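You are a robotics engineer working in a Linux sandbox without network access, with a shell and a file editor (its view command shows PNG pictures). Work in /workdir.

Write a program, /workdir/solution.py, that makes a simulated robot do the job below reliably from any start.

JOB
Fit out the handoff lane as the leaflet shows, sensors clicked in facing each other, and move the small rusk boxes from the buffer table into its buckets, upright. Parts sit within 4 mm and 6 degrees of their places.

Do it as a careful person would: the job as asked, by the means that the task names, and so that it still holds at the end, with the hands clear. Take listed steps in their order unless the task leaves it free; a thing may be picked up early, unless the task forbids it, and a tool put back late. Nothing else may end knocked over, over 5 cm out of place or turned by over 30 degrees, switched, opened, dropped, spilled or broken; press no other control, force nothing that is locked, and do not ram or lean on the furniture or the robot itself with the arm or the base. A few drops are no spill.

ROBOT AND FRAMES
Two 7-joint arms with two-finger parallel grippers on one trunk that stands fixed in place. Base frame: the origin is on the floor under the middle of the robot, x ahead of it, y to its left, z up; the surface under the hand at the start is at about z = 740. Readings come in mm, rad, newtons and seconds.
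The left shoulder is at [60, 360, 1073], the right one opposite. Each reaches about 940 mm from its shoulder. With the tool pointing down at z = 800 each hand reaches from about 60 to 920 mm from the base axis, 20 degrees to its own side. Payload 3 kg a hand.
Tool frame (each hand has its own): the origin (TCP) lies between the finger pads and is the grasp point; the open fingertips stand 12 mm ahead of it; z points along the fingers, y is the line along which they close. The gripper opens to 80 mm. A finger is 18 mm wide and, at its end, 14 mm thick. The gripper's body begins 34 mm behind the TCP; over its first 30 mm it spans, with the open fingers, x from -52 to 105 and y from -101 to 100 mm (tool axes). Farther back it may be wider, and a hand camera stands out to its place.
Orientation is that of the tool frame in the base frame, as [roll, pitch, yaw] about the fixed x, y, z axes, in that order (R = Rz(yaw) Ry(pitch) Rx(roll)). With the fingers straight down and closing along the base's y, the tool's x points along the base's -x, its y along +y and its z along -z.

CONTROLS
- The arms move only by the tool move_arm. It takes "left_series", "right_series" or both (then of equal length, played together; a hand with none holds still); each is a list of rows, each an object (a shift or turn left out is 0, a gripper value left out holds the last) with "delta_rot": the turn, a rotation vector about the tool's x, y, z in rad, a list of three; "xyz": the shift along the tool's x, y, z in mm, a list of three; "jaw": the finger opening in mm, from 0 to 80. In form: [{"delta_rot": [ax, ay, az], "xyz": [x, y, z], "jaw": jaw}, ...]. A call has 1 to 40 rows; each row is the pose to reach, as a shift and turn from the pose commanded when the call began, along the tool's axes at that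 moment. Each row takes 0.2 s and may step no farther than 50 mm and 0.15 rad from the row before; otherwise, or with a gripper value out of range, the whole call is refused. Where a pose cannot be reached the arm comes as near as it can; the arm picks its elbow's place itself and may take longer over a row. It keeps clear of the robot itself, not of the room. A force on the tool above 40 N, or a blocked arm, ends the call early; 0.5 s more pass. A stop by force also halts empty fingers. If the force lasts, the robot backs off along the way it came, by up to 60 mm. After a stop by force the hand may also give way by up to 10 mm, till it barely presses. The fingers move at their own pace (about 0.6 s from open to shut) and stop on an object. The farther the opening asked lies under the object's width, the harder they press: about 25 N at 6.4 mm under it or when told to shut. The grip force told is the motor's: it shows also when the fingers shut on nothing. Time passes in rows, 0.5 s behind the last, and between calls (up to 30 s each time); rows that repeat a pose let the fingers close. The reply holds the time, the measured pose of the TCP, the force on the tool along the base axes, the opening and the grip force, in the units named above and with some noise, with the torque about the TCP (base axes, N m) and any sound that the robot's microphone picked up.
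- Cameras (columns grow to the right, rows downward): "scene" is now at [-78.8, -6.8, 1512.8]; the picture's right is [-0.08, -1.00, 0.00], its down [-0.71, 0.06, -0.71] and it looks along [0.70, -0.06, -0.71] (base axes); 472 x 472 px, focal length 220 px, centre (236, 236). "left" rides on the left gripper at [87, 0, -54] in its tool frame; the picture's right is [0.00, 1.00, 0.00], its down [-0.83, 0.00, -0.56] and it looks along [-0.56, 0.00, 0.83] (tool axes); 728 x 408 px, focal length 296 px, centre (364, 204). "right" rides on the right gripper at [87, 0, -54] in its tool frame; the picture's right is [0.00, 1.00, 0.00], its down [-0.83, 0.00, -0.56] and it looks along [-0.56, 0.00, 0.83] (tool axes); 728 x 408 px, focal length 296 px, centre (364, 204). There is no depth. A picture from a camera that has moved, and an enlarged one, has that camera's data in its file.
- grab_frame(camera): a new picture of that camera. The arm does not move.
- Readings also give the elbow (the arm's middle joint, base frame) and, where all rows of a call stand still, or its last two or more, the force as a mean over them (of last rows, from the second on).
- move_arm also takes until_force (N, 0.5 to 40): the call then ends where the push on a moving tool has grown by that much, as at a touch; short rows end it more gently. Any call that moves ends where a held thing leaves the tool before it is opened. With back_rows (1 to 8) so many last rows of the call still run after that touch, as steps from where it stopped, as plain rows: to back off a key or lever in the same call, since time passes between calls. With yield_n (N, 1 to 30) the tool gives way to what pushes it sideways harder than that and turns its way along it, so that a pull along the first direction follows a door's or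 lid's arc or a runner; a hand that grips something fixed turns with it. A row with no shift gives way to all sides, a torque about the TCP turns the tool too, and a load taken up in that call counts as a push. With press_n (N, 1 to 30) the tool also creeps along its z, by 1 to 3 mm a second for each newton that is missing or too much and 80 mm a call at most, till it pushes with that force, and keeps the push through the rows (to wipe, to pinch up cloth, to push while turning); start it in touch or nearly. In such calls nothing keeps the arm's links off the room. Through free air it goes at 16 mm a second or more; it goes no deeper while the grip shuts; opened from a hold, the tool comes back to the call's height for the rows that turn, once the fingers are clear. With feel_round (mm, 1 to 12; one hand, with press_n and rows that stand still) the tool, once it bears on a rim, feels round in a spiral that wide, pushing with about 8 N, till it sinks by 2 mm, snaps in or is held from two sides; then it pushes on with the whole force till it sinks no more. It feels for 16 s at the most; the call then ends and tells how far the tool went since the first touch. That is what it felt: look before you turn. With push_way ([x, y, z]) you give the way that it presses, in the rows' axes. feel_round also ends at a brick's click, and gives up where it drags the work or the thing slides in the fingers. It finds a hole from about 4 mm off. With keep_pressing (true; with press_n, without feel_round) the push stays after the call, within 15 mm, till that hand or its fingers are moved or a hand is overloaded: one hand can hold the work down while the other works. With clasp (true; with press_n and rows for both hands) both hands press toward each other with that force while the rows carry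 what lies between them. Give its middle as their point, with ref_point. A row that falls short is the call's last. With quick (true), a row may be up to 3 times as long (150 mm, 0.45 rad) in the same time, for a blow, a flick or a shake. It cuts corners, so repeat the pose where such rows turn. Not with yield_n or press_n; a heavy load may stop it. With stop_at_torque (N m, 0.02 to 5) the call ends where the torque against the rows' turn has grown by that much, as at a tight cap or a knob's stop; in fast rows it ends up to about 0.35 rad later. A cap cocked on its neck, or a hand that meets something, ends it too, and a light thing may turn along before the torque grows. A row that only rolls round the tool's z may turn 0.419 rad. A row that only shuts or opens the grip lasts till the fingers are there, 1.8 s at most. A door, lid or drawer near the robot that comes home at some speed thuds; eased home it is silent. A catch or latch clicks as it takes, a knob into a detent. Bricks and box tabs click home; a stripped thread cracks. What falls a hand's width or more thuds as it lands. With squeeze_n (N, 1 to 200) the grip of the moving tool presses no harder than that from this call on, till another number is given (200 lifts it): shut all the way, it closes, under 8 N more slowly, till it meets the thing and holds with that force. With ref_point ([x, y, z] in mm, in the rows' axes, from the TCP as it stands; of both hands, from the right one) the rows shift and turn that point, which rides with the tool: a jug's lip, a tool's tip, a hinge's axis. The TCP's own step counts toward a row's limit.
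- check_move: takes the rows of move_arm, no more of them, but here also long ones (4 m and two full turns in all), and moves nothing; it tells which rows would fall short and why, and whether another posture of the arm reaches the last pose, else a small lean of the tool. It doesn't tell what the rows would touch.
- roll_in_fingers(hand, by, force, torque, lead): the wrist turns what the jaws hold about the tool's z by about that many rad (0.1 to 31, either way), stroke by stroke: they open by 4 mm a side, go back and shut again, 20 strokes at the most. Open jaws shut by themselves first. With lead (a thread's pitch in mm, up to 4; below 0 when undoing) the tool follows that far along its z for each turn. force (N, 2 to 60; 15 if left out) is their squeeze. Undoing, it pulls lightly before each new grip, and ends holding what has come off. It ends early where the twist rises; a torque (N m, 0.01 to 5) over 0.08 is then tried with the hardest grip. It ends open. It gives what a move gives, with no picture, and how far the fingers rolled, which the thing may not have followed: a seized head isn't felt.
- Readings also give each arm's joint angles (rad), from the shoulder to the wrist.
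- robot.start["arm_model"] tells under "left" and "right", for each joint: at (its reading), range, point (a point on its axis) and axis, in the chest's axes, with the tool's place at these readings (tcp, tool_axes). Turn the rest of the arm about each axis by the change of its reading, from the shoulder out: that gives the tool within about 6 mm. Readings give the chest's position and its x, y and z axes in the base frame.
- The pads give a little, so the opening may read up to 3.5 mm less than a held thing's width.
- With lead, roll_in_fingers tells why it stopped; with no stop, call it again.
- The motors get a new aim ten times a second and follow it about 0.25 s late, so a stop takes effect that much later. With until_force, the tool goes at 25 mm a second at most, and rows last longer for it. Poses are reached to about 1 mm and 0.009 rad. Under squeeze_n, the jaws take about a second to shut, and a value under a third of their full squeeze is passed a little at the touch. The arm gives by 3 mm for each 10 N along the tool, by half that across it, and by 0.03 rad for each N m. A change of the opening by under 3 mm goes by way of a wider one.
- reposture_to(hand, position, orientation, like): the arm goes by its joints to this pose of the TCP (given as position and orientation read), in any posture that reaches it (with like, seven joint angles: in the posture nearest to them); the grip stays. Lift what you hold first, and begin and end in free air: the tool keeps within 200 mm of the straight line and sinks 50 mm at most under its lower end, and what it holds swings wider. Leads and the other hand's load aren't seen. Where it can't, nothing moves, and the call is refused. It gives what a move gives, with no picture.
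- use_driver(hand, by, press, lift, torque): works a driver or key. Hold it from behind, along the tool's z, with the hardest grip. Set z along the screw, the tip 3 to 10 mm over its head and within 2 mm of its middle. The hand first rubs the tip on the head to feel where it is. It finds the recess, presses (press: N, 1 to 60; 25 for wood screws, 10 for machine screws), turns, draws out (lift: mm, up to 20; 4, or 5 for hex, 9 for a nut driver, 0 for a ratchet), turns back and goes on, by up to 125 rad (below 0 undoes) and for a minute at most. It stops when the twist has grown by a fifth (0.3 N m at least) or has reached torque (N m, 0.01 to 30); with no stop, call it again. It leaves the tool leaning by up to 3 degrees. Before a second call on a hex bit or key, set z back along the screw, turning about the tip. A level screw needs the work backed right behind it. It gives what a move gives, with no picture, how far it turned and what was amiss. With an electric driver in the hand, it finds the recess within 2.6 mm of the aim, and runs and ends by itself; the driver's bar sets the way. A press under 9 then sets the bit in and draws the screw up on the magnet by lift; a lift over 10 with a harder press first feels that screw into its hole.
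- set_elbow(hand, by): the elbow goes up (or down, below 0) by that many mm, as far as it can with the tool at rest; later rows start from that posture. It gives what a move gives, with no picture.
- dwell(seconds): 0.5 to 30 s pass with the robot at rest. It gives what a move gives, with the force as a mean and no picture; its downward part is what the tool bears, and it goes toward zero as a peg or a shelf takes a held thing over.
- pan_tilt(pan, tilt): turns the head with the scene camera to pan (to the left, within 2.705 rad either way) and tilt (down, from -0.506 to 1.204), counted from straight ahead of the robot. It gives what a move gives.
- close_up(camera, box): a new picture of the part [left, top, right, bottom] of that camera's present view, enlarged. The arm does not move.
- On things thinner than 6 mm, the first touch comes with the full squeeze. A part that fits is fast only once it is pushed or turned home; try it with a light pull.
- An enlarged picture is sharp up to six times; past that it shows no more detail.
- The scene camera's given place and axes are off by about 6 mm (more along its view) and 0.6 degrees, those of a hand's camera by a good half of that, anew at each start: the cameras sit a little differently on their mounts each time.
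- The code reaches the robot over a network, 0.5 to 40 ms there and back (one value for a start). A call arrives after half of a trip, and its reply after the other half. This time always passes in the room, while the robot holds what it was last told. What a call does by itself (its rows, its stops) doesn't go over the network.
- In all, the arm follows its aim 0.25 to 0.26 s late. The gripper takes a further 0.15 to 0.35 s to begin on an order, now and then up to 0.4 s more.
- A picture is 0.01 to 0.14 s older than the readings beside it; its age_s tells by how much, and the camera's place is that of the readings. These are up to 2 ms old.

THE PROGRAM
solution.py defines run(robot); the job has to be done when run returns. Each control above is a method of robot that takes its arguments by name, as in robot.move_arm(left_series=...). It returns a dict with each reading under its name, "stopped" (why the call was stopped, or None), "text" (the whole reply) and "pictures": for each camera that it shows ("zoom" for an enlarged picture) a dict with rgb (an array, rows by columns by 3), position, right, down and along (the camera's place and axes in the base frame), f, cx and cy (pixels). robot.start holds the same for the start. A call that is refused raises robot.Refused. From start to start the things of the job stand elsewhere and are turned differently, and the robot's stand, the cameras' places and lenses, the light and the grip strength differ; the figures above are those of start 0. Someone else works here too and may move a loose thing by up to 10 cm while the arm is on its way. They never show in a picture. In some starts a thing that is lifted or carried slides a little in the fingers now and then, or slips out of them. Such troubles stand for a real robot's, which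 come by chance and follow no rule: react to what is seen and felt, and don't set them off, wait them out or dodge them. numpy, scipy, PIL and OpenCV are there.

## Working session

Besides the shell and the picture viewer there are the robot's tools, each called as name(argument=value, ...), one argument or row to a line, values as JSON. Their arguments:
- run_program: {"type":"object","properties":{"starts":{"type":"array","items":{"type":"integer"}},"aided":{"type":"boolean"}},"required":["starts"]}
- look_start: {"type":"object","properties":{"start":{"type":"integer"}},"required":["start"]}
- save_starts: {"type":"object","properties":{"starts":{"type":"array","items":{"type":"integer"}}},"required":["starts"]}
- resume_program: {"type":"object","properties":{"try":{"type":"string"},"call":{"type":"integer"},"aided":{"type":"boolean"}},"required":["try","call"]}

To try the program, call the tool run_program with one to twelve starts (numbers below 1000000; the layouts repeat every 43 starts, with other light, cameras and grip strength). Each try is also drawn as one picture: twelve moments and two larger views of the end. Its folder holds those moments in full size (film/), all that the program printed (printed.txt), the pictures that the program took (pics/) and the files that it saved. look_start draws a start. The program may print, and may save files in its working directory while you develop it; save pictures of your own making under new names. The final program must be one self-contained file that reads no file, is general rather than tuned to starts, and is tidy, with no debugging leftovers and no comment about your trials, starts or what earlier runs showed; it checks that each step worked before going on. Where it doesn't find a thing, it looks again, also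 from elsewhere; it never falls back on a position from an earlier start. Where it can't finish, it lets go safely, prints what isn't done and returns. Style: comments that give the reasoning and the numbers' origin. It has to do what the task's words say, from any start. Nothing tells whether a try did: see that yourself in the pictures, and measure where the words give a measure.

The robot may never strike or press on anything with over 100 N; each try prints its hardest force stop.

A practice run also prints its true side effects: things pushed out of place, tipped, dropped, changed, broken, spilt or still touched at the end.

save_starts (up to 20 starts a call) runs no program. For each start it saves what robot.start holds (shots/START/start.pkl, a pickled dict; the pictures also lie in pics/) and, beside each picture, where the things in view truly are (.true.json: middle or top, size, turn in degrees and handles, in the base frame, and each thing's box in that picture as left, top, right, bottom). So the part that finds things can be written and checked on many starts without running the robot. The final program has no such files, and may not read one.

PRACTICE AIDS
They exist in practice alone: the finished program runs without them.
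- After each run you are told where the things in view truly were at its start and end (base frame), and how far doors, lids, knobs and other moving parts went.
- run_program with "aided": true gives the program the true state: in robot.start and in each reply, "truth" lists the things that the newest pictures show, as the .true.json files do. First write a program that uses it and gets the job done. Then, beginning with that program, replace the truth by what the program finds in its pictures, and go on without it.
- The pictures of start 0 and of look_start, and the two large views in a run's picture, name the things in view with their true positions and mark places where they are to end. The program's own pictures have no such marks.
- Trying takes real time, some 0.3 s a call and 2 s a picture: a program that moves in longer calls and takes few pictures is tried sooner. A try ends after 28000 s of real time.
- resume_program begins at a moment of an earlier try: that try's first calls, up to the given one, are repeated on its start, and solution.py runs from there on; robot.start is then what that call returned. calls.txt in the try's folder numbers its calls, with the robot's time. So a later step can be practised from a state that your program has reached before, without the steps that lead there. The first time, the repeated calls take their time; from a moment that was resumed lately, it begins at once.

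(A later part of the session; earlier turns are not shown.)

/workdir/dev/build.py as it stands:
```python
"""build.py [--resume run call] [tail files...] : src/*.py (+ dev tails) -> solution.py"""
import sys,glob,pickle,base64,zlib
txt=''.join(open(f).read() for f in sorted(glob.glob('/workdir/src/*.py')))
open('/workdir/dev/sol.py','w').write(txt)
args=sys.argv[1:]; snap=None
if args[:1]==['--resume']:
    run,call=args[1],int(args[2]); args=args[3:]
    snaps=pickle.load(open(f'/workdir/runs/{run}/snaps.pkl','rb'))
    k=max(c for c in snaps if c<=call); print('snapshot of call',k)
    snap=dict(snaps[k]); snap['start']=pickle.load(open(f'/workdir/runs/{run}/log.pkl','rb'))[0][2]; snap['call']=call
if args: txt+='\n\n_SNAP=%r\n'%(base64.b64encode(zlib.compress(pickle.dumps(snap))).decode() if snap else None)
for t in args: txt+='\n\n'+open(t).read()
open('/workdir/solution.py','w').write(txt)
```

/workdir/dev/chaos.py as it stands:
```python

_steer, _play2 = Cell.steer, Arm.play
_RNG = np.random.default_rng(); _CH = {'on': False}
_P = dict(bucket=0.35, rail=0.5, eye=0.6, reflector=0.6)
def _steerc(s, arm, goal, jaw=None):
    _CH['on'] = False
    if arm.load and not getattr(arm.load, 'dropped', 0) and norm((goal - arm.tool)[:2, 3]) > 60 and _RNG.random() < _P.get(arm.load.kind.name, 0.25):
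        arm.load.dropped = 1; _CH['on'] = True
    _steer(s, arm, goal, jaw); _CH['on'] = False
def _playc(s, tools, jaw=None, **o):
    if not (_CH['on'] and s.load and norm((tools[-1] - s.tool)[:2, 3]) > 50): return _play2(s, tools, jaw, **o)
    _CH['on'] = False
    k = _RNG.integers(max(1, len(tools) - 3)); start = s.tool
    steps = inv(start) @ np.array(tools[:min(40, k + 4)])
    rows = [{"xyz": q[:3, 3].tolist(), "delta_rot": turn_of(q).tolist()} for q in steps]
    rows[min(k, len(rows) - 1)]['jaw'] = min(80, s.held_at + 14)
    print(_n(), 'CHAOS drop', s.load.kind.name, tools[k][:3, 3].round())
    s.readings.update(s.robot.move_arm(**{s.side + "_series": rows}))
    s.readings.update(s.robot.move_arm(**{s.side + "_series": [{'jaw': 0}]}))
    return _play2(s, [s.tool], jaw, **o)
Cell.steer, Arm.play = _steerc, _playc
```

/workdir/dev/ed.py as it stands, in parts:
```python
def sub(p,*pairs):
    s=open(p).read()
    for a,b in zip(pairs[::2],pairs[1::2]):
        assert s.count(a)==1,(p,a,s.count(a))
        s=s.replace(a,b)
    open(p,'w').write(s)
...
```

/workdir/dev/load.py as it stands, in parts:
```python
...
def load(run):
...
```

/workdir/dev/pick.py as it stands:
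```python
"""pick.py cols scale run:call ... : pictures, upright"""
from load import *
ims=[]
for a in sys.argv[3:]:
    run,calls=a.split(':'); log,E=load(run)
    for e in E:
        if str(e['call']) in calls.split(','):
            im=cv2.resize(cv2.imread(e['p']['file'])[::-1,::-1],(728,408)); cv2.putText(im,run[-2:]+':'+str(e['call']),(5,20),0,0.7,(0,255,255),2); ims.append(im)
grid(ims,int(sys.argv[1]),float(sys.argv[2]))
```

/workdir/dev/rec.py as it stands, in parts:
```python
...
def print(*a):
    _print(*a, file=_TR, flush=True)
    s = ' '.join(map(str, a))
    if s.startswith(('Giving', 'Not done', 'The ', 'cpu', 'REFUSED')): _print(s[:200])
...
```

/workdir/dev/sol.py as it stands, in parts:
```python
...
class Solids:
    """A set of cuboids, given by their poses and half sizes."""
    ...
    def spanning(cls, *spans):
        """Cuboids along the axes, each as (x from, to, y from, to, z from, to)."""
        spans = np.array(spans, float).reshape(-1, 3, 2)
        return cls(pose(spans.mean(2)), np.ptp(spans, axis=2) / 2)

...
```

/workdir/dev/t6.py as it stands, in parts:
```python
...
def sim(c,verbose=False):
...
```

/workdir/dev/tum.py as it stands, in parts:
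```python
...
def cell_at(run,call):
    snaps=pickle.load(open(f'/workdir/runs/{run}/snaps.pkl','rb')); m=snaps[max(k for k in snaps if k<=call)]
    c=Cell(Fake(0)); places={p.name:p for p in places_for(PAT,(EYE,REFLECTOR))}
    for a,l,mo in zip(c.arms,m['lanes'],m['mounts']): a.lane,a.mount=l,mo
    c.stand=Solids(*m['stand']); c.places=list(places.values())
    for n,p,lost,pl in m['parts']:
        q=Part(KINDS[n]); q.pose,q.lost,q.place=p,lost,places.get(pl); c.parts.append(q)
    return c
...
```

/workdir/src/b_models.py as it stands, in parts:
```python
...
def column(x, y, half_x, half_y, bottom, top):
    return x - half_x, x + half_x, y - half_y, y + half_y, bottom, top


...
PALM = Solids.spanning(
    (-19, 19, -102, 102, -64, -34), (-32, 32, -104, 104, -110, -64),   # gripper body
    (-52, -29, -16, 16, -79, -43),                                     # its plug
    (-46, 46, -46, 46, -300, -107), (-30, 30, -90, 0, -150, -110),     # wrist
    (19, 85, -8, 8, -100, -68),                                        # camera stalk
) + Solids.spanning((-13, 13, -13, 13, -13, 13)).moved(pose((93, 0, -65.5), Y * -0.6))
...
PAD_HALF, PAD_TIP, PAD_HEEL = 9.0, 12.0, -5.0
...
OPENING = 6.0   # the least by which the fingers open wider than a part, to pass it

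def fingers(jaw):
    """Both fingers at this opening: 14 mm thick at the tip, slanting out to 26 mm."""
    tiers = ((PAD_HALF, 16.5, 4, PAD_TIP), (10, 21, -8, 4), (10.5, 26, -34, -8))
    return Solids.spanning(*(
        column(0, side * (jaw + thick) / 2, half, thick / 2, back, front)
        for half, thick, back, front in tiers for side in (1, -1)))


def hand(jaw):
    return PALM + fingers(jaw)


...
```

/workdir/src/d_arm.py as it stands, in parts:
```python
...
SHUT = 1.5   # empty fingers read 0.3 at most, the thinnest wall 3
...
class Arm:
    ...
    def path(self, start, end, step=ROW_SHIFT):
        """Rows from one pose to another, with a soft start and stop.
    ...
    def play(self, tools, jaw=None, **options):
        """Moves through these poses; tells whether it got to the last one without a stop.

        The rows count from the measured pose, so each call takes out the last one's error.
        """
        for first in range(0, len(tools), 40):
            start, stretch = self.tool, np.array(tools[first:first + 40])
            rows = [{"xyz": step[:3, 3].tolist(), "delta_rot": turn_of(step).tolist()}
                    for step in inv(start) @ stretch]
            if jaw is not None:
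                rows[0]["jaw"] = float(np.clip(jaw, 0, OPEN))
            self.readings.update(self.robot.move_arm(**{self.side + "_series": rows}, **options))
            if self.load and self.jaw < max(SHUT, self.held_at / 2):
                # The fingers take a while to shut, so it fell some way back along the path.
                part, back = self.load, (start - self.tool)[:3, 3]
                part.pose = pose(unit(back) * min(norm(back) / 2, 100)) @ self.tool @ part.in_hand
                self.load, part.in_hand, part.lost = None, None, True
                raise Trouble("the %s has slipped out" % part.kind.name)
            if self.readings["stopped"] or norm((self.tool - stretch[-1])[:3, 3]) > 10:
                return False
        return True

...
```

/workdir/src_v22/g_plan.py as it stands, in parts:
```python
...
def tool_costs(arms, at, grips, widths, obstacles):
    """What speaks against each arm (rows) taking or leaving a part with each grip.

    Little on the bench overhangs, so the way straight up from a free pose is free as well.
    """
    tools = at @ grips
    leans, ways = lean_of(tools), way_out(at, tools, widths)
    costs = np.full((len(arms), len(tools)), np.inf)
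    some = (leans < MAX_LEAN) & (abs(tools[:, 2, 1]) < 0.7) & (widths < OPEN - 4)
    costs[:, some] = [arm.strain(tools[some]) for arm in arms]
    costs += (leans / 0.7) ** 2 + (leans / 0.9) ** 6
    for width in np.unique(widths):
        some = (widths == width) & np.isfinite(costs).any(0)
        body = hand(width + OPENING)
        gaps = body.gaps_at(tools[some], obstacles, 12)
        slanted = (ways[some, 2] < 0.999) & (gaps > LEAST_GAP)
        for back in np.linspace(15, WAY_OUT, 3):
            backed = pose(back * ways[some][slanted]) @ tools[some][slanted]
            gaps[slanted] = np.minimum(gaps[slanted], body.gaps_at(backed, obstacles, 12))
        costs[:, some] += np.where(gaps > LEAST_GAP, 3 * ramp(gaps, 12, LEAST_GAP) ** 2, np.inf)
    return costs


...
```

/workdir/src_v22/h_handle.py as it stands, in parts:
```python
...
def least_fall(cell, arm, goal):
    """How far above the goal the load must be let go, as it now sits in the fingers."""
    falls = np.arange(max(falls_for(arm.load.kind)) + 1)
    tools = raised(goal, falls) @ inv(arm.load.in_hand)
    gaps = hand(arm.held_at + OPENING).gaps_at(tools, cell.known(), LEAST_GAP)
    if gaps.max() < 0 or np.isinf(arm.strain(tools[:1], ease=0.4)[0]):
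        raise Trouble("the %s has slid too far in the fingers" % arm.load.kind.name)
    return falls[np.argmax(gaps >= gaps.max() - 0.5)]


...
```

```bash
cd /workdir && grep -B9 -A22 "not in the fingers" runs/037_start560/trace.txt | grep -v ELBOW | cut -c1-170; grep -B4 -A3 "no free way" runs/037_start570/trace.txt | cut -c1-170
```

```text
     [266] {'until_force': 15.0} err [ 0.02 -0.20  0.80] F [-0.30 -0.20 -0.10] jaw 53.9  
     [269] fit      eye ev 0.86 [ 0.27  0.10  0.33] [-0.30 -0.51  5.02]
[269] == reflector right reflector from [  54.00 -398.00  740.00] to [-117.00 -122.00  807.00] cost 1.8 w 36 lean 8 [  0.00   0.00  38.00]
     [271] fit      reflector ev 0.81 [ 0.13 -0.34  0.12] [  0.40   0.63 -18.95]
     [273] {'until_force': 5.0} err [ 0.03 -0.77 -2.38] F [ 0.00  0.80  1.00] jaw 59.6  
     [274] {'squeeze_n': 200} err [-0.10  0.00  0.10] F [-0.20  0.60 -0.30] jaw 35.4  
     [275] {'until_force': 15.0} err [ 2.10  0.80  0.70] F [-0.10  0.50 -0.20] jaw 35.4  z 761.0
     [278] fit hand reflector ev 0.09 [ 0.32  0.08  0.03] [-0.60  4.43 -0.06]
     [278] fit hand reflector ev 0.00 [-9.28 -0.00 -6.32] [   0.31 -462.42   -0.29]
Setback: the reflector is not in the fingers as it was
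     [282] {'until_force': 5.0} err [ 1.70 -0.50 45.68] F [ 0.10  0.10  1.00] jaw 35.0 ['stopped in row 18 (right hand): touch'] z 770.7
     [284] {'until_force': 15.0} err [ 0.85 -1.16 -0.40] F [ 0.30 -0.80  0.20] jaw 58.7  
[286] ?? search -289 71 ['reflector']
     [302] examined reflector  [-279.00   80.00  749.00] [ 0.72  0.69  0.01]
    [302] ?? reflector at [-279.00   80.00  749.00] up [ 0.72  0.69  0.01]
[302] == reflector right reflector from [-307.00   53.00  749.00] to [-117.00 -122.00  807.00] cost 9.0 w 36 lean 37 [-10.00   0.00  38.00]
     [304] fit      reflector ev 0.73 [ 0.28 -0.23 -0.13] [ 0.01  0.07  2.89]
     [306] {'until_force': 5.0} err [ 0.39 -1.04  0.96] F [ 0.60 -0.10 -0.50] jaw 41.9  
     [307] {'squeeze_n': 200} err [ 0.00  0.00  0.20] F [ 0.60 -0.40 -0.10] jaw 35.5  
     [308] {'until_force': 15.0} err [ 1.00  0.60 -1.80] F [ 0.40  0.10  0.30] jaw 35.5  z 767.1
     [312] fit hand reflector ev 0.67 [ 0.67  0.01  0.24] [ -1.13 -33.73   1.54]
     [312] fit hand reflector ev 0.71 [ 0.52 -0.03  0.30] [ -1.61 -29.35   2.43]
     [313] trim 0 [ 0.08  0.42  0.53] [ 5.18  2.61  1.12]
     [314] {'until_force': 10.0} err [-0.00 -0.80  1.23] F [-0.50 -0.30  2.90] jaw 35.5 ['heard: snap'] z 807.3
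     [315] {'press_n': 10} err [-0.10 -0.40 -0.10] F [-1.30  0.10  8.90] jaw 35.5  z 807.2
     [316] {'until_force': 3} err [ 0.00  0.00 -9.00] F [-0.60 -0.60  0.90] jaw 35.5 ['stopped in row 3 (right hand): touch'] z 807.2
     [318] {'until_force': 15.0} err [-1.27 -0.20  0.80] F [ 0.50 -0.70  0.40] jaw 59.6  
     [321] fit      reflector ev 0.72 [ 0.40 -0.48  0.66] [ 0.64  1.83  1.03]
[321] == right box of row 1 left yellow box from [-26.00 247.00 780.00] to [117.00 -42.00 791.00] cost 3.6 w 40 lean 8 [ 21.00   0.00  69.00]
     [325] fit      yellow box ev 0.81 [-0.32 -0.19  0.10] [-0.12  0.19  1.74]
     [517] fit      blue box ev 0.74 [ 0.86 -0.17 -0.12] [-0.21 -0.25 16.71]
     [519] {'until_force': 5.0} err [-2.46  0.38 -1.75] F [ 0.20  0.60 -0.10] jaw 79.9  
     [520] {'squeeze_n': 18.0} err [ 0.10 -0.00  0.10] F [-0.00 -0.30 -0.40] jaw 74.1  
     [521] {'until_force': 15.0} err [ 0.50  0.60 -1.00] F [ 0.20 -0.30 -0.20] jaw 74.1  z 782.2
Setback: no free way for the right hand
     [525] {'until_force': 5.0} err [-1.30  1.40 16.57] F [ 0.00  0.20 -0.60] jaw 74.0 ['stopped in row 28 (right hand): touch'] z 765.6
     [527] {'until_force': 15.0} err [-1.01 -0.09 -0.90] F [ 0.10  0.60 -0.10] jaw 79.6  
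[529] ?? search -291 73 ['blue box']
```

```bash
cd /workdir && python dev/pick.py 2 0.8 037_start560:271,278,312,304
```

```text
(no output)
```

View /tmp/m1.png

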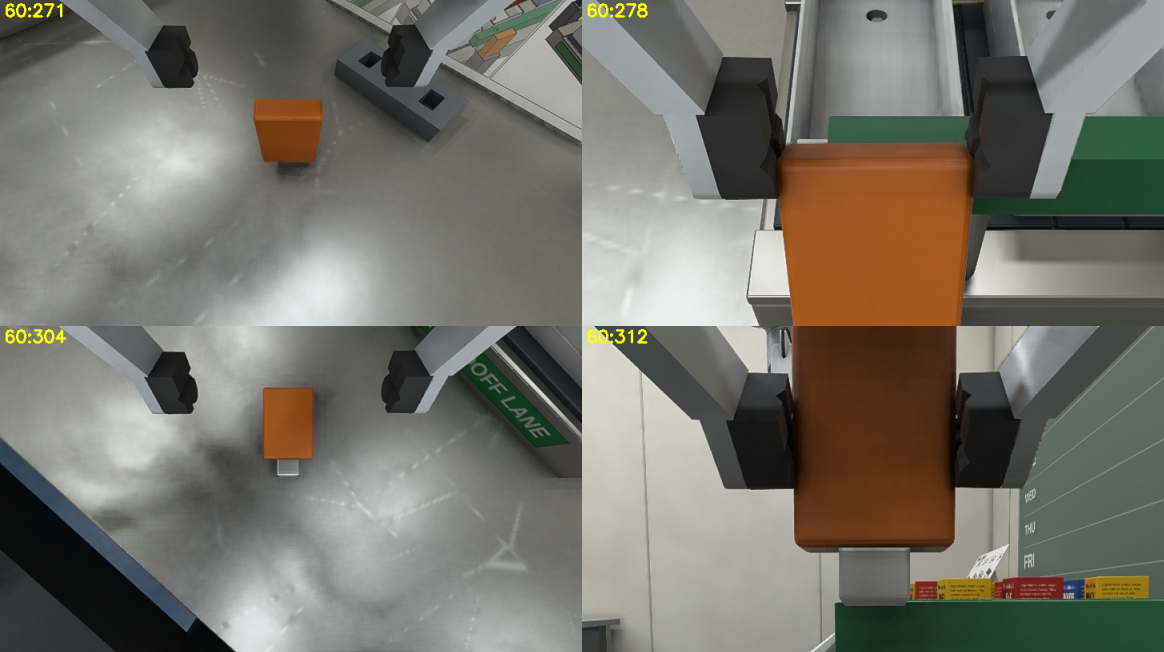

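```bash
cd /workdir && python - <<'EOF'
import sys; sys.path.insert(0,'dev')
from ed import *
sub('src/b_models.py',
'''def fingers(jaw):
    """Both fingers at this opening: 14 mm thick at the tip, slanting out to 26 mm."""
    tiers = ((PAD_HALF, 16.5, 4, PAD_TIP), (10, 21, -8, 4), (10.5, 26, -34, -8))
    return Solids.spanning(*(
        column(0, side * (jaw + thick) / 2, half, thick / 2, back, front)
        for half, thick, back, front in tiers for side in (1, -1)))


def hand(jaw):
    return PALM + fingers(jaw)
''','''def fingers(jaw, stroke=0.0):
    """Both fingers at this opening, 14 mm thick at the tip and slanting out to 26 mm, with the
    room that they sweep as they open by `stroke` more."""
    tiers = np.array([(PAD_HALF, 16.5, 4, PAD_TIP), (10, 21, -8, 4), (10.5, 26, -34, -8)])
    tiers[:, 1] += stroke / 2
    return Solids.spanning(*(
        column(0, side * (jaw + thick) / 2, half, thick / 2, back, front)
        for half, thick, back, front in tiers for side in (1, -1)))


def hand(jaw, stroke=0.0):
    return PALM + fingers(jaw, stroke)
''')
sub('src/g_plan.py',"body = hand(width + OPENING)","body = hand(width, OPENING)")
sub('src/h_handle.py',"gaps = hand(arm.held_at + OPENING).gaps_at","gaps = hand(arm.held_at, OPENING).gaps_at")
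sub('src/d_arm.py',
'''            if self.load and self.jaw < max(SHUT, self.held_at / 2):
                # The fingers take a while to shut, so it fell some way back along the path.
''','''            if self.load and ("left the tool" in str(self.readings["stopped"])
                              or self.jaw < max(SHUT, self.held_at / 2)):
                # Either sign comes late, so it fell some way back along the path.
''')
EOF
grep -n "OPENING" src/*.py | cut -c1-150; grep -h "left the tool" runs/0*/trace.txt | grep -v Setback | sed -E 's/.*jaw ([0-9.]+).*/\1/' | tr '\n' ' '; python dev/build.py; cat dev/t9.py | head -30; cd dev; cat > t24.py <<'EOF'
from t6 import *
for run in sys.argv[1:]:
    snaps=pickle.load(open(f'/workdir/runs/{run}/snaps.pkl','rb'))
    print(run); sim(cell_at(run,min(snaps)))
EOF
(cd ../runs; ls -d 037_*) | xargs -P2 -n6 python t24.py
```

```text
src/b_models.py:50:OPENING = 6.0   # the least by which the fingers open wider than a part, to pass it
src/b_models.py:199:        usable[usable] = hand(2 * halves[axis] + OPENING).gaps_at(tools[usable], self.solids, 3) > 2
src/g_plan.py:75:        body = hand(width, OPENING)
src/h_handle.py:19:    jaws = np.minimum(width + np.arange(OPENING, 26, 2), OPEN)
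src/h_handle.py:26:    return OPEN if hand(OPEN).gaps_at(tool, cell.known()) > OPENING else least
src/h_handle.py:47:    cell.travel(arm, lookout, viewing_jaw(cell, lookout, width + OPENING))
src/h_handle.py:115:    gaps = hand(arm.held_at, OPENING).gaps_at(tools, cell.known(), LEAST_GAP)
10.8 5.3 7.7 0.1 0.0 0.0 0.2 0.3 0.0 0.0 27.5 0.4 0.0 20.0 from t6 import *
rng=np.random.default_rng(int(sys.argv[1])); t00=time.time(); bad=[];n=0
while time.time()-t00<540:
    st=rng.choice([0,3,5,7,9,10,11]); c=case('017_start%d'%st)
    k=rng.integers(20)
    for i,place in enumerate(c.places[:k+1]):
        if not is_filled(c,place):
            ps=[p for p in c.parts if p.kind is place.kind and p.loose]; p=ps[rng.integers(len(ps))]
            src=p.middle; p.pose=place.pose
            if i<k: is_filled(c,place)
    if place.pose is not p.pose or p.place: continue
    for _ in range(300):
        xy=src[:2]+(place.pose[:2,3]-src[:2])*rng.random()+rng.normal(0,30,2)
        r=p.kind.rests[rng.integers(6)]
        if p.kind is RAIL and abs(r[2,0])>.5: continue
        z=BELT if within(xy,BUFFER_AREA) or within(xy,LANE_AREA) else BENCH
        at=pose((*xy,z),Z*rng.uniform(0,7))@r
        if p.kind.solids.gaps_at(at,c.known(p),1)>-.01: break
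    else: continue
    p.pose=at; n+=1; out=[]; t0=time.time()
    for j in range(6):
        try: m=plan(c,place)
        except Trouble as e: out.append(str(e)); break
        out.append('%s%s %.0f'%('' if m.part is p else m.part.kind.name+' ','a' if m.goal is None else '>' if place.holds(m.goal) else 's',m.cost))
        if np.isinf(m.cost): break
        m.part.pose=aside(c,m) if m.goal is None else m.goal
        if is_filled(c,place): break
    ok=is_filled(c,place)
    print('ok ' if ok else 'BAD',st,place.name,apply(at,p.kind.middle).round(),at[:3,2].round(1),at[2,:3].round(),out,'%.0fs'%(time.time()-t0),flush=True)
037_start564
    eye cost 15.5 right eye [  96. -129.  775.] [-0.  0.  1.] -> [-290.   70.  740.] [0. 0. 1.] w 21.5 [  1. -15.  27.] [52. 52.] 4.1s
037_start565
037_start567
  !! reflector no reflector to be found
037_start568
037_start569
  !! right box of row 4 no yellow box to be found
037_start570
037_start308
    bucket 1 cost 9.6 right bucket [-214. -181.  757.] [-0. -0.  1.] -> [-290.   70.  740.] [0. 0. 1.] w 57.0 [ 0.  5. 23.] [8. 8.] 0.9s
037_start559
037_start560
037_start561
    eye cost 8.7 right eye [  20. -136.  775.] [ 0. -0.  1.] -> [-117.  122.  807.] [0. 0. 1.] w 21.5 [  1. -12.  54.] [38. 38.] 1.1s
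037_start562
037_start563
```

```bash
cd /workdir && python dev/build.py dev/rec.py dev/x4.py dev/chaos.py
```

```text
(no output)
```

run_program(
  starts=[602,603,604,605,606,607,608,609,610,611,612,613],
)

```text
start 602: the program ran to its end; ended at 1444 s after 790 calls; force stops 0; side effects: none; picture: runs/038_start602/film.png
truly, at the start (base frame, mm): lane bucket middle [649.0, -265.0, 756.0], turned 75.0 degrees; lane bucket middle [464.0, -180.0, 756.0], turned 55.0 degrees; lane bucket middle [562.0, -510.0, 756.0], turned -156.0 degrees; lane bucket middle [840.0, -253.0, 756.0], turned 95.0 degrees; guide rail middle [622.0, -387.0, 750.0], turned -93.0 degrees; guide rail middle [645.0, -430.0, 750.0], turned -89.0 degrees; small rusk box middle [782.0, 330.0, 817.0], turned -91.0 degrees; small rusk box middle [532.0, 396.0, 817.0], turned 149.0 degrees; small rusk box middle [609.0, 384.0, 817.0], turned -96.0 degrees; small rusk box middle [631.0, 233.0, 817.0], turned 43.0 degrees; small rusk box middle [776.0, 396.0, 817.0], turned -91.0 degrees; small rusk box middle [707.0, 244.0, 817.0], turned -92.0 degrees; small rusk box middle [628.0, 309.0, 817.0], turned -93.0 degrees; small rusk box middle [706.0, 322.0, 817.0], turned 42.0 degrees; small rusk box middle [538.0, 294.0, 817.0], turned -67.0 degrees; small rusk box middle [706.0, 392.0, 817.0], turned -87.0 degrees
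truly, at the end (base frame, mm): lane bucket middle [626.0, 0.0, 796.0], turned 90.0 degrees; lane bucket middle [548.0, 0.0, 796.0], turned 90.0 degrees; lane bucket middle [783.0, 0.0, 796.0], turned 90.0 degrees; lane bucket middle [704.0, 0.0, 796.0], turned 90.0 degrees; guide rail middle [665.0, -87.0, 824.0], turned -90.0 degrees; guide rail middle [665.0, 87.0, 824.0], turned 90.0 degrees; small rusk box middle [626.0, 0.0, 828.0], turned -90.0 degrees; small rusk box middle [548.0, 0.0, 828.0], turned 90.0 degrees; small rusk box middle [783.0, 42.0, 828.0], turned -90.0 degrees; small rusk box middle [549.0, -41.0, 828.0], turned 90.0 degrees; small rusk box middle [549.0, 42.0, 828.0], turned -90.0 degrees; small rusk box middle [627.0, -41.0, 828.0], turned -90.0 degrees; small rusk box middle [704.0, 0.0, 828.0], turned -90.0 degrees; small rusk box middle [703.0, 41.0, 828.0], turned 90.0 degrees; small rusk box middle [782.0, 1.0, 828.0], turned 90.0 degrees; small rusk box middle [627.0, 41.0, 828.0], turned -90.0 degrees
The lane is fitted out and filled.
cpu 170 wall 1516

start 603: the program ran to its end; ended at 1339 s after 701 calls; force stops 0; side effects: none; picture: runs/038_start603/film.png
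truly, at the start (base frame, mm): lane bucket middle [570.0, -132.0, 756.0], turned -84.0 degrees; lane bucket middle [426.0, 1.0, 756.0], turned -82.0 degrees; lane bucket middle [726.0, -188.0, 756.0], turned -90.0 degrees; lane bucket middle [827.0, -151.0, 756.0], turned -81.0 degrees; guide rail middle [536.0, -252.0, 750.0], turned -96.0 degrees; guide rail middle [594.0, -403.0, 750.0], turned -91.0 degrees; small rusk box middle [797.0, 397.0, 817.0], turned -87.0 degrees; small rusk box middle [543.0, 492.0, 817.0], turned -76.0 degrees; small rusk box middle [616.0, 474.0, 817.0], turned -84.0 degrees; small rusk box middle [639.0, 347.0, 817.0], turned -85.0 degrees; small rusk box middle [787.0, 495.0, 817.0], turned -87.0 degrees; small rusk box middle [706.0, 327.0, 817.0], turned -87.0 degrees; small rusk box middle [618.0, 409.0, 817.0], turned -99.0 degrees; small rusk box middle [719.0, 428.0, 817.0], turned 177.0 degrees; small rusk box middle [531.0, 421.0, 817.0], turned -82.0 degrees; small rusk box middle [698.0, 491.0, 817.0], turned -82.0 degrees
truly, at the end (base frame, mm): lane bucket middle [782.0, 100.0, 796.0], turned -90.0 degrees; lane bucket middle [548.0, 100.0, 796.0], turned -90.0 degrees; lane bucket middle [626.0, 100.0, 796.0], turned -90.0 degrees; lane bucket middle [704.0, 100.0, 796.0], turned -90.0 degrees; guide rail middle [665.0, 187.0, 824.0], turned 90.0 degrees; guide rail middle [665.0, 13.0, 824.0], turned -90.0 degrees; small rusk box middle [626.0, 100.0, 828.0], turned -90.0 degrees; small rusk box middle [626.0, 59.0, 828.0], turned -90.0 degrees; small rusk box middle [627.0, 141.0, 828.0], turned -90.0 degrees; small rusk box middle [782.0, 142.0, 828.0], turned 90.0 degrees; small rusk box middle [781.0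, 100.0, 828.0], turned -90.0 degrees; small rusk box middle [705.0, 142.0, 828.0], turned -90.0 degrees; small rusk box middle [548.0, 101.0, 828.0], turned -90.0 degrees; small rusk box middle [704.0, 99.0, 828.0], turned 90.0 degrees; small rusk box middle [548.0, 142.0, 828.0], turned -90.0 degrees; small rusk box middle [782.0, 59.0, 828.0], turned -90.0 degrees
The lane is fitted out and filled.
cpu 134 wall 1357

start 604: the program ran to its end; ended at 748 s after 376 calls; force stops 0; side effects: none; picture: runs/038_start604/film.png
truly, at the start (base frame, mm): lane bucket middle [514.0, -278.0, 756.0], turned -39.0 degrees; lane bucket middle [642.0, -296.0, 756.0], turned -84.0 degrees; lane bucket middle [738.0, -308.0, 756.0], turned -89.0 degrees; lane bucket middle [819.0, -311.0, 756.0], turned -95.0 degrees; guide rail middle [556.0, -416.0, 750.0], turned -93.0 degrees; guide rail middle [604.0, -557.0, 750.0], turned 46.0 degrees; small rusk box middle [785.0, 272.0, 817.0], turned -67.0 degrees; small rusk box middle [556.0, 338.0, 817.0], turned 124.0 degrees; small rusk box middle [635.0, 362.0, 817.0], turned 178.0 degrees; small rusk box middle [637.0, 171.0, 817.0], turned -95.0 degrees; small rusk box middle [772.0, 357.0, 817.0], turned 89.0 degrees; small rusk box middle [712.0, 191.0, 817.0], turned -137.0 degrees; small rusk box middle [632.0, 268.0, 817.0], turned 68.0 degrees; small rusk box middle [711.0, 280.0, 817.0], turned -81.0 degrees; small rusk box middle [527.0, 259.0, 817.0], turned -91.0 degrees; small rusk box middle [706.0, 342.0, 817.0], turned -87.0 degrees
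truly, at the end (base frame, mm): lane bucket middle [548.0, -50.0, 796.0], turned 90.0 degrees; lane bucket middle [626.0, -50.0, 796.0], turned 90.0 degrees; lane bucket middle [782.0, -50.0, 796.0], turned 90.0 degrees; lane bucket middle [704.0, -50.0, 796.0], turned -90.0 degrees; guide rail middle [669.0, -165.0, 791.0], turned 0.0 degrees; guide rail middle [665.0, 37.0, 824.0], turned 90.0 degrees; small rusk box middle [785.0, 272.0, 817.0], turned -67.0 degrees; small rusk box middle [556.0, 338.0, 817.0], turned 124.0 degrees; small rusk box middle [635.0, 362.0, 817.0], turned 178.0 degrees; small rusk box middle [637.0, 171.0, 817.0], turned -95.0 degrees; small rusk box middle [772.0, 357.0, 817.0], turned 89.0 degrees; small rusk box middle [712.0, 191.0, 817.0], turned -137.0 degrees; small rusk box middle [632.0, 268.0, 817.0], turned 68.0 degrees; small rusk box middle [711.0, 280.0, 817.0], turned -81.0 degrees; small rusk box middle [527.0, 259.0, 817.0], turned -91.0 degrees; small rusk box middle [706.0, 342.0, 817.0], turned -87.0 degrees
Not done: right rail, eye, reflector, right box of row 1, left box of row 1, middle box of row 1, right box of row 2, left box of row 2, middle box of row 2, right box of row 3, left box of row 3, mid
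cpu 122 wall 821

start 605: the program ran to its end; ended at 1291 s after 667 calls; force stops 0; side effects: none; picture: runs/038_start605/film.png
truly, at the start (base frame, mm): lane bucket middle [401.0, -64.0, 756.0], turned 117.0 degrees; lane bucket middle [528.0, -219.0, 756.0], turned 169.0 degrees; lane bucket middle [796.0, -201.0, 756.0], turned -75.0 degrees; lane bucket middle [653.0, -98.0, 756.0], turned 179.0 degrees; guide rail middle [557.0, -482.0, 750.0], turned -70.0 degrees; guide rail middle [644.0, -368.0, 750.0], turned -87.0 degrees; small rusk box middle [791.0, 394.0, 817.0], turned 48.0 degrees; small rusk box middle [551.0, 487.0, 817.0], turned -77.0 degrees; small rusk box middle [624.0, 444.0, 817.0], turned -89.0 degrees; small rusk box middle [627.0, 266.0, 817.0], turned -143.0 degrees; small rusk box middle [766.0, 482.0, 817.0], turned -80.0 degrees; small rusk box middle [717.0, 289.0, 817.0], turned -91.0 degrees; small rusk box middle [610.0, 380.0, 817.0], turned -68.0 degrees; small rusk box middle [688.0, 371.0, 817.0], turned -72.0 degrees; small rusk box middle [535.0, 359.0, 817.0], turned -85.0 degrees; small rusk box middle [696.0, 450.0, 817.0], turned -92.0 degrees
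truly, at the end (base frame, mm): lane bucket middle [548.0, 50.0, 796.0], turned 90.0 degrees; lane bucket middle [782.0, 50.0, 796.0], turned -90.0 degrees; lane bucket middle [626.0, 50.0, 796.0], turned -90.0 degrees; lane bucket middle [704.0, 50.0, 796.0], turned 90.0 degrees; guide rail middle [665.0, -37.0, 824.0], turned -90.0 degrees; guide rail middle [665.0, 137.0, 824.0], turned 90.0 degrees; small rusk box middle [704.0, 9.0, 828.0], turned 90.0 degrees; small rusk box middle [705.0, 51.0, 828.0], turned -90.0 degrees; small rusk box middle [548.0, 9.0, 828.0], turned -90.0 degrees; small rusk box middle [783.0, 91.0, 828.0], turned -90.0 degrees; small rusk box middle [781.0, 50.0, 828.0], turned -90.0 degrees; small rusk box middle [703.0, 92.0, 828.0], turned -90.0 degrees; small rusk box middle [626.0, 9.0, 828.0], turned -90.0 degrees; small rusk box middle [548.0, 50.0, 828.0], turned -90.0 degrees; small rusk box middle [547.0, 91.0, 828.0], turned 90.0 degrees; small rusk box middle [626.0, 91.0, 828.0], turned -90.0 degrees
The lane is fitted out and filled.
cpu 105 wall 1320

start 606: the program ran to its end; ended at 970 s after 560 calls; force stops 0; side effects: none; picture: runs/038_start606/film.png
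truly, at the start (base frame, mm): lane bucket middle [483.0, -256.0, 756.0], turned 35.0 degrees; lane bucket middle [780.0, -555.0, 756.0], turned 177.0 degrees; lane bucket middle [704.0, -195.0, 756.0], turned -23.0 degrees; lane bucket middle [884.0, -256.0, 756.0], turned -68.0 degrees; guide rail middle [495.0, -366.0, 750.0], turned -98.0 degrees; guide rail middle [695.0, -430.0, 750.0], turned -89.0 degrees; small rusk box middle [819.0, 322.0, 817.0], turned 101.0 degrees; small rusk box middle [578.0, 389.0, 817.0], turned 83.0 degrees; small rusk box middle [689.0, 397.0, 817.0], turned -99.0 degrees; small rusk box middle [670.0, 223.0, 817.0], turned -95.0 degrees; small rusk box middle [833.0, 395.0, 817.0], turned -170.0 degrees; small rusk box middle [765.0, 237.0, 817.0], turned -95.0 degrees; small rusk box middle [668.0, 325.0, 817.0], turned -105.0 degrees; small rusk box middle [742.0, 305.0, 817.0], turned 32.0 degrees; small rusk box middle [581.0, 300.0, 817.0], turned -90.0 degrees; small rusk box middle [756.0, 392.0, 817.0], turned -87.0 degrees
truly, at the end (base frame, mm): lane bucket middle [676.0, 0.0, 796.0], turned 90.0 degrees; lane bucket middle [754.0, 0.0, 796.0], turned -90.0 degrees; lane bucket middle [832.0, 0.0, 796.0], turned -90.0 degrees; lane bucket middle [598.0, 0.0, 796.0], turned -90.0 degrees; guide rail middle [715.0, -87.0, 824.0], turned -90.0 degrees; guide rail middle [715.0, 87.0, 824.0], turned -90.0 degrees; small rusk box middle [753.0, -41.0, 828.0], turned 90.0 degrees; small rusk box middle [754.0, 1.0, 828.0], turned 90.0 degrees; small rusk box middle [675.0, 42.0, 828.0], turned -90.0 degrees; small rusk box middle [832.0, -41.0, 828.0], turned -90.0 degrees; small rusk box middle [833.0, 0.0, 828.0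], turned -90.0 degrees; small rusk box middle [675.0, -41.0, 828.0], turned -90.0 degrees; small rusk box middle [598.0, 1.0, 828.0], turned -90.0 degrees; small rusk box middle [755.0, 42.0, 828.0], turned 90.0 degrees; small rusk box middle [599.0, 42.0, 828.0], turned 90.0 degrees; small rusk box middle [833.0, 42.0, 828.0], turned 90.0 degrees
The lane is fitted out and filled.
cpu 68 wall 1019

start 607: the program ran to its end; ended at 902 s after 455 calls; force stops 0; side effects: none; picture: runs/038_start607/film.png
truly, at the start (base frame, mm): lane bucket middle [477.0, -235.0, 756.0], turned 26.0 degrees; lane bucket middle [664.0, -223.0, 756.0], turned -106.0 degrees; lane bucket middle [765.0, -230.0, 756.0], turned -92.0 degrees; lane bucket middle [871.0, -209.0, 756.0], turned -100.0 degrees; guide rail middle [595.0, -98.0, 750.0], turned -89.0 degrees; guide rail middle [706.0, -340.0, 750.0], turned 86.0 degrees; small rusk box middle [821.0, 347.0, 817.0], turned -168.0 degrees; small rusk box middle [613.0, 450.0, 817.0], turned -91.0 degrees; small rusk box middle [684.0, 430.0, 817.0], turned -42.0 degrees; small rusk box middle [686.0, 270.0, 817.0], turned -95.0 degrees; small rusk box middle [848.0, 454.0, 817.0], turned 26.0 degrees; small rusk box middle [753.0, 304.0, 817.0], turned -89.0 degrees; small rusk box middle [674.0, 356.0, 817.0], turned 75.0 degrees; small rusk box middle [758.0, 361.0, 817.0], turned -90.0 degrees; small rusk box middle [592.0, 361.0, 817.0], turned -121.0 degrees; small rusk box middle [759.0, 419.0, 817.0], turned -83.0 degrees
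truly, at the end (base frame, mm): lane bucket middle [832.0, 50.0, 796.0], turned -91.0 degrees; lane bucket middle [676.0, 50.0, 796.0], turned 89.0 degrees; lane bucket middle [598.0, 50.0, 796.0], turned -90.0 degrees; lane bucket middle [754.0, 50.0, 796.0], turned -90.0 degrees; guide rail middle [715.0, 137.0, 824.0], turned -90.0 degrees; guide rail middle [700.0, -346.0, 748.0], turned 81.0 degrees; small rusk box middle [821.0, 347.0, 817.0], turned -168.0 degrees; small rusk box middle [613.0, 450.0, 817.0], turned -91.0 degrees; small rusk box middle [684.0, 430.0, 817.0], turned -42.0 degrees; small rusk box middle [686.0, 270.0, 817.0], turned -95.0 degrees; small rusk box middle [848.0, 454.0, 817.0], turned 26.0 degrees; small rusk box middle [753.0, 304.0, 817.0], turned -89.0 degrees; small rusk box middle [674.0, 356.0, 817.0], turned 75.0 degrees; small rusk box middle [758.0, 361.0, 817.0], turned -90.0 degrees; small rusk box middle [592.0, 361.0, 817.0], turned -121.0 degrees; small rusk box middle [759.0, 419.0, 817.0], turned -83.0 degrees
Not done: right rail, eye, reflector, right box of row 1, left box of row 1, middle box of row 1, right box of row 2, left box of row 2, middle box of row 2, right box of row 3, left box of row 3, mid
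cpu 118 wall 949

start 608: the program ran to its end; ended at 1282 s after 683 calls; force stops 0; side effects: none; picture: runs/038_start608/film.png
truly, at the start (base frame, mm): lane bucket middle [400.0, -240.0, 756.0], turned -156.0 degrees; lane bucket middle [613.0, -279.0, 756.0], turned -95.0 degrees; lane bucket middle [667.0, -151.0, 756.0], turned 11.0 degrees; lane bucket middle [744.0, -256.0, 756.0], turned -165.0 degrees; guide rail middle [627.0, -382.0, 750.0], turned -87.0 degrees; guide rail middle [639.0, -464.0, 750.0], turned -89.0 degrees; small rusk box middle [776.0, 329.0, 817.0], turned -78.0 degrees; small rusk box middle [542.0, 380.0, 817.0], turned -70.0 degrees; small rusk box middle [627.0, 375.0, 817.0], turned -79.0 degrees; small rusk box middle [627.0, 216.0, 817.0], turned -169.0 degrees; small rusk box middle [786.0, 393.0, 817.0], turned -85.0 degrees; small rusk box middle [699.0, 221.0, 817.0], turned -88.0 degrees; small rusk box middle [617.0, 300.0, 817.0], turned 87.0 degrees; small rusk box middle [694.0, 296.0, 817.0], turned -93.0 degrees; small rusk box middle [534.0, 290.0, 817.0], turned -88.0 degrees; small rusk box middle [705.0, 395.0, 817.0], turned -88.0 degrees
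truly, at the end (base frame, mm): lane bucket middle [704.0, 0.0, 796.0], turned 90.0 degrees; lane bucket middle [626.0, 0.0, 796.0], turned -90.0 degrees; lane bucket middle [548.0, 0.0, 796.0], turned -90.0 degrees; lane bucket middle [782.0, 0.0, 796.0], turned 90.0 degrees; guide rail middle [665.0, 87.0, 824.0], turned -90.0 degrees; guide rail middle [665.0, -87.0, 824.0], turned -90.0 degrees; small rusk box middle [627.0, -1.0, 828.0], turned -90.0 degrees; small rusk box middle [548.0, 1.0, 828.0], turned -90.0 degrees; small rusk box middle [782.0, -41.0, 828.0], turned 90.0 degrees; small rusk box middle [547.0, -41.0, 828.0], turned -90.0 degrees; small rusk box middle [703.0, -41.0, 828.0], turned -90.0 degrees; small rusk box middle [625.0, -42.0, 828.0], turned -90.0 degrees; small rusk box middle [703.0, 42.0, 828.0], turned 90.0 degrees; small rusk box middle [704.0, -1.0, 828.0], turned -90.0 degrees; small rusk box middle [547.0, 41.0, 828.0], turned -90.0 degrees; small rusk box middle [782.0, 41.0, 828.0], turned 90.0 degrees
The lane is fitted out and filled.
cpu 123 wall 1335

start 609: the program ran to its end; ended at 758 s after 390 calls; force stops 0; side effects: none; picture: runs/038_start609/film.png
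truly, at the start (base frame, mm): lane bucket middle [549.0, -82.0, 756.0], turned 159.0 degrees; lane bucket middle [716.0, -134.0, 756.0], turned -112.0 degrees; lane bucket middle [822.0, -112.0, 756.0], turned 97.0 degrees; lane bucket middle [910.0, -137.0, 756.0], turned -92.0 degrees; guide rail middle [666.0, -276.0, 750.0], turned -98.0 degrees; guide rail middle [734.0, -337.0, 750.0], turned -90.0 degrees; small rusk box middle [866.0, 399.0, 817.0], turned -2.0 degrees; small rusk box middle [658.0, 482.0, 817.0], turned -20.0 degrees; small rusk box middle [724.0, 494.0, 817.0], turned -89.0 degrees; small rusk box middle [730.0, 342.0, 817.0], turned 42.0 degrees; small rusk box middle [890.0, 488.0, 817.0], turned -93.0 degrees; small rusk box middle [824.0, 330.0, 817.0], turned -93.0 degrees; small rusk box middle [725.0, 411.0, 817.0], turned -90.0 degrees; small rusk box middle [801.0, 445.0, 817.0], turned -82.0 degrees; small rusk box middle [646.0, 410.0, 817.0], turned -112.0 degrees; small rusk box middle [799.0, 522.0, 817.0], turned -29.0 degrees
truly, at the end (base frame, mm): lane bucket middle [882.0, 100.0, 796.0], turned 90.0 degrees; lane bucket middle [804.0, 101.0, 796.0], turned -90.0 degrees; lane bucket middle [726.0, 100.0, 796.0], turned 90.0 degrees; lane bucket middle [648.0, 100.0, 796.0], turned -90.0 degrees; guide rail middle [762.0, 206.0, 790.0], turned 72.0 degrees; guide rail middle [734.0, -337.0, 750.0], turned -90.0 degrees; small rusk box middle [866.0, 399.0, 817.0], turned -2.0 degrees; small rusk box middle [658.0, 482.0, 817.0], turned -20.0 degrees; small rusk box middle [724.0, 494.0, 817.0], turned -89.0 degrees; small rusk box middle [397.0, 42.0, 777.0], turned -90.0 degrees; small rusk box middle [890.0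, 488.0, 817.0], turned -93.0 degrees; small rusk box middle [475.0, 322.0, 777.0], turned -90.0 degrees; small rusk box middle [725.0, 411.0, 817.0], turned -90.0 degrees; small rusk box middle [801.0, 445.0, 817.0], turned -82.0 degrees; small rusk box middle [646.0, 410.0, 817.0], turned -112.0 degrees; small rusk box middle [799.0, 522.0, 817.0], turned -29.0 degrees
Not done: left rail, right rail, eye, reflector, right box of row 1, left box of row 1, middle box of row 1, right box of row 2, left box of row 2, middle box of row 2, right box of row 3, left box of
cpu 115 wall 864

start 610: the program ran to its end; ended at 1213 s after 671 calls; force stops 0; side effects: none; picture: runs/038_start610/film.png
truly, at the start (base frame, mm): lane bucket middle [446.0, -212.0, 756.0], turned -42.0 degrees; lane bucket middle [608.0, -210.0, 756.0], turned 100.0 degrees; lane bucket middle [715.0, -168.0, 756.0], turned -82.0 degrees; lane bucket middle [823.0, -234.0, 756.0], turned -66.0 degrees; guide rail middle [463.0, -375.0, 750.0], turned 94.0 degrees; guide rail middle [732.0, -391.0, 750.0], turned -175.0 degrees; small rusk box middle [771.0, 295.0, 817.0], turned 10.0 degrees; small rusk box middle [550.0, 382.0, 817.0], turned -13.0 degrees; small rusk box middle [617.0, 401.0, 817.0], turned -95.0 degrees; small rusk box middle [620.0, 222.0, 817.0], turned -84.0 degrees; small rusk box middle [785.0, 364.0, 817.0], turned -88.0 degrees; small rusk box middle [722.0, 221.0, 817.0], turned -93.0 degrees; small rusk box middle [619.0, 341.0, 817.0], turned -92.0 degrees; small rusk box middle [694.0, 293.0, 817.0], turned -18.0 degrees; small rusk box middle [554.0, 303.0, 817.0], turned -90.0 degrees; small rusk box middle [701.0, 363.0,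 817.0], turned 91.0 degrees
truly, at the end (base frame, mm): lane bucket middle [782.0, 0.0, 796.0], turned 90.0 degrees; lane bucket middle [548.0, 1.0, 796.0], turned -90.0 degrees; lane bucket middle [626.0, 1.0, 796.0], turned -90.0 degrees; lane bucket middle [704.0, 0.0, 796.0], turned -90.0 degrees; guide rail middle [665.0, -87.0, 824.0], turned 90.0 degrees; guide rail middle [665.0, 88.0, 824.0], turned 90.0 degrees; small rusk box middle [704.0, -41.0, 828.0], turned 90.0 degrees; small rusk box middle [626.0, -41.0, 828.0], turned -90.0 degrees; small rusk box middle [547.0, -40.0, 828.0], turned -90.0 degrees; small rusk box middle [782.0, -41.0, 828.0], turned -90.0 degrees; small rusk box middle [626.0, 1.0, 828.0], turned -90.0 degrees; small rusk box middle [704.0, -1.0, 828.0], turned -90.0 degrees; small rusk box middle [548.0, 1.0, 828.0], turned -90.0 degrees; small rusk box middle [705.0, 41.0, 828.0], turned -90.0 degrees; small rusk box middle [547.0, 42.0, 828.0], turned -90.0 degrees; small rusk box middle [627.0, 42.0, 828.0], turned 90.0 degrees
The lane is fitted out and filled.
cpu 112 wall 1227

start 611: the program ran to its end; ended at 1330 s after 727 calls; force stops 0; side effects: none; picture: runs/038_start611/film.png
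truly, at the start (base frame, mm): lane bucket middle [489.0, -281.0, 756.0], turned 127.0 degrees; lane bucket middle [637.0, -224.0, 756.0], turned -93.0 degrees; lane bucket middle [725.0, -254.0, 756.0], turned -90.0 degrees; lane bucket middle [814.0, -235.0, 756.0], turned -104.0 degrees; guide rail middle [527.0, -511.0, 750.0], turned 82.0 degrees; guide rail middle [568.0, -448.0, 750.0], turned -92.0 degrees; small rusk box middle [776.0, 321.0, 817.0], turned -96.0 degrees; small rusk box middle [557.0, 414.0, 817.0], turned 3.0 degrees; small rusk box middle [637.0, 378.0, 817.0], turned -93.0 degrees; small rusk box middle [637.0, 243.0, 817.0], turned -86.0 degrees; small rusk box middle [802.0, 401.0, 817.0], turned -94.0 degrees; small rusk box middle [713.0, 221.0, 817.0], turned -136.0 degrees; small rusk box middle [633.0, 307.0, 817.0], turned -87.0 degrees; small rusk box middle [698.0, 322.0, 817.0], turned -90.0 degrees; small rusk box middle [538.0, 314.0, 817.0], turned -79.0 degrees; small rusk box middle [721.0, 386.0, 817.0], turned -100.0 degrees
truly, at the end (base frame, mm): lane bucket middle [704.0, 0.0, 796.0], turned 90.0 degrees; lane bucket middle [548.0, 1.0, 796.0], turned 90.0 degrees; lane bucket middle [626.0, 0.0, 796.0], turned -90.0 degrees; lane bucket middle [782.0, 1.0, 796.0], turned -90.0 degrees; guide rail middle [664.0, 88.0, 824.0], turned 90.0 degrees; guide rail middle [665.0, -86.0, 824.0], turned -90.0 degrees; small rusk box middle [626.0, -1.0, 828.0], turned -90.0 degrees; small rusk box middle [704.0, 41.0, 828.0], turned 90.0 degrees; small rusk box middle [782.0, 42.0, 828.0], turned -90.0 degrees; small rusk box middle [548.0, -40.0, 828.0], turned -90.0 degrees; small rusk box middle [782.0, 1.0, 828.0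], turned -90.0 degrees; small rusk box middle [704.0, -1.0, 828.0], turned 90.0 degrees; small rusk box middle [549.0, 0.0, 828.0], turned -90.0 degrees; small rusk box middle [626.0, -41.0, 828.0], turned -90.0 degrees; small rusk box middle [548.0, 42.0, 828.0], turned -90.0 degrees; small rusk box middle [625.0, 42.0, 828.0], turned -90.0 degrees
The lane is fitted out and filled.
cpu 116 wall 1371

start 612: the program ran to its end; ended at 1783 s after 924 calls; force stops 0; side effects: none; picture: runs/038_start612/film.png
truly, at the start (base frame, mm): lane bucket middle [548.0, -310.0, 756.0], turned -161.0 degrees; lane bucket middle [689.0, -322.0, 756.0], turned 96.0 degrees; lane bucket middle [786.0, -296.0, 756.0], turned -87.0 degrees; lane bucket middle [874.0, -309.0, 756.0], turned -94.0 degrees; guide rail middle [638.0, -430.0, 750.0], turned -87.0 degrees; guide rail middle [712.0, -496.0, 750.0], turned -91.0 degrees; small rusk box middle [848.0, 236.0, 817.0], turned -96.0 degrees; small rusk box middle [600.0, 339.0, 817.0], turned -45.0 degrees; small rusk box middle [679.0, 351.0, 817.0], turned 122.0 degrees; small rusk box middle [664.0, 198.0, 817.0], turned -132.0 degrees; small rusk box middle [844.0, 312.0, 817.0], turned -94.0 degrees; small rusk box middle [754.0, 179.0, 817.0], turned -69.0 degrees; small rusk box middle [673.0, 274.0, 817.0], turned -93.0 degrees; small rusk box middle [771.0, 276.0, 817.0], turned -95.0 degrees; small rusk box middle [578.0, 253.0, 817.0], turned 18.0 degrees; small rusk box middle [760.0, 337.0, 817.0], turned -91.0 degrees
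truly, at the end (base frame, mm): lane bucket middle [676.0, -50.0, 796.0], turned -90.0 degrees; lane bucket middle [754.0, -50.0, 796.0], turned -90.0 degrees; lane bucket middle [598.0, -50.0, 796.0], turned 90.0 degrees; lane bucket middle [832.0, -50.0, 796.0], turned -90.0 degrees; guide rail middle [715.0, 37.0, 824.0], turned -90.0 degrees; guide rail middle [715.0, -137.0, 824.0], turned 90.0 degrees; small rusk box middle [754.0, -91.0, 828.0], turned -90.0 degrees; small rusk box middle [598.0, -49.0, 828.0], turned -90.0 degrees; small rusk box middle [833.0, -91.0, 828.0], turned -90.0 degrees; small rusk box middle [599.0, -92.0, 828.0], turned 90.0 degrees; small rusk box middle [675.0, -50.0, 828.0], turned -90.0 degrees; small rusk box middle [754.0, -9.0, 828.0], turned -90.0 degrees; small rusk box middle [677.0, -91.0, 828.0], turned 90.0 degrees; small rusk box middle [754.0, -49.0, 828.0], turned -90.0 degrees; small rusk box middle [832.0, -50.0, 828.0], turned -90.0 degrees; small rusk box middle [676.0, -9.0, 828.0], turned -90.0 degrees
The lane is fitted out and filled.
cpu 214 wall 1885

start 613: the program ran to its end; ended at 1469 s after 798 calls; force stops 0; side effects: none; picture: runs/038_start613/film.png
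truly, at the start (base frame, mm): lane bucket middle [438.0, -259.0, 756.0], turned -97.0 degrees; lane bucket middle [597.0, -357.0, 756.0], turned 52.0 degrees; lane bucket middle [706.0, -425.0, 756.0], turned 90.0 degrees; lane bucket middle [805.0, -363.0, 756.0], turned -83.0 degrees; guide rail middle [433.0, -480.0, 750.0], turned -96.0 degrees; guide rail middle [616.0, -625.0, 750.0], turned -124.0 degrees; small rusk box middle [798.0, 207.0, 817.0], turned -81.0 degrees; small rusk box middle [555.0, 289.0, 817.0], turned -98.0 degrees; small rusk box middle [627.0, 278.0, 817.0], turned -87.0 degrees; small rusk box middle [622.0, 120.0, 817.0], turned -95.0 degrees; small rusk box middle [785.0, 283.0, 817.0], turned -94.0 degrees; small rusk box middle [691.0, 145.0, 817.0], turned -98.0 degrees; small rusk box middle [616.0, 202.0, 817.0], turned -164.0 degrees; small rusk box middle [726.0, 204.0, 817.0], turned -88.0 degrees; small rusk box middle [535.0, 206.0, 817.0], turned -85.0 degrees; small rusk box middle [698.0, 309.0, 817.0], turned 12.0 degrees
truly, at the end (base frame, mm): lane bucket middle [548.0, -99.0, 796.0], turned -90.0 degrees; lane bucket middle [782.0, -99.0, 796.0], turned -90.0 degrees; lane bucket middle [704.0, -99.0, 796.0], turned -90.0 degrees; lane bucket middle [626.0, -99.0, 796.0], turned -90.0 degrees; guide rail middle [666.0, -187.0, 824.0], turned -90.0 degrees; guide rail middle [665.0, -12.0, 824.0], turned -90.0 degrees; small rusk box middle [704.0, -140.0, 828.0], turned -90.0 degrees; small rusk box middle [626.0, -140.0, 828.0], turned -90.0 degrees; small rusk box middle [627.0, -58.0, 828.0], turned -90.0 degrees; small rusk box middle [781.0, -141.0, 828.0], turned 90.0 degrees; small rusk box middle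 [548.0, -58.0, 828.0], turned -90.0 degrees; small rusk box middle [548.0, -100.0, 828.0], turned -90.0 degrees; small rusk box middle [705.0, -58.0, 828.0], turned -90.0 degrees; small rusk box middle [704.0, -99.0, 828.0], turned -90.0 degrees; small rusk box middle [782.0, -100.0, 828.0], turned -90.0 degrees; small rusk box middle [548.0, -141.0, 828.0], turned 90.0 degrees
The lane is fitted out and filled.
cpu 151 wall 1515
```

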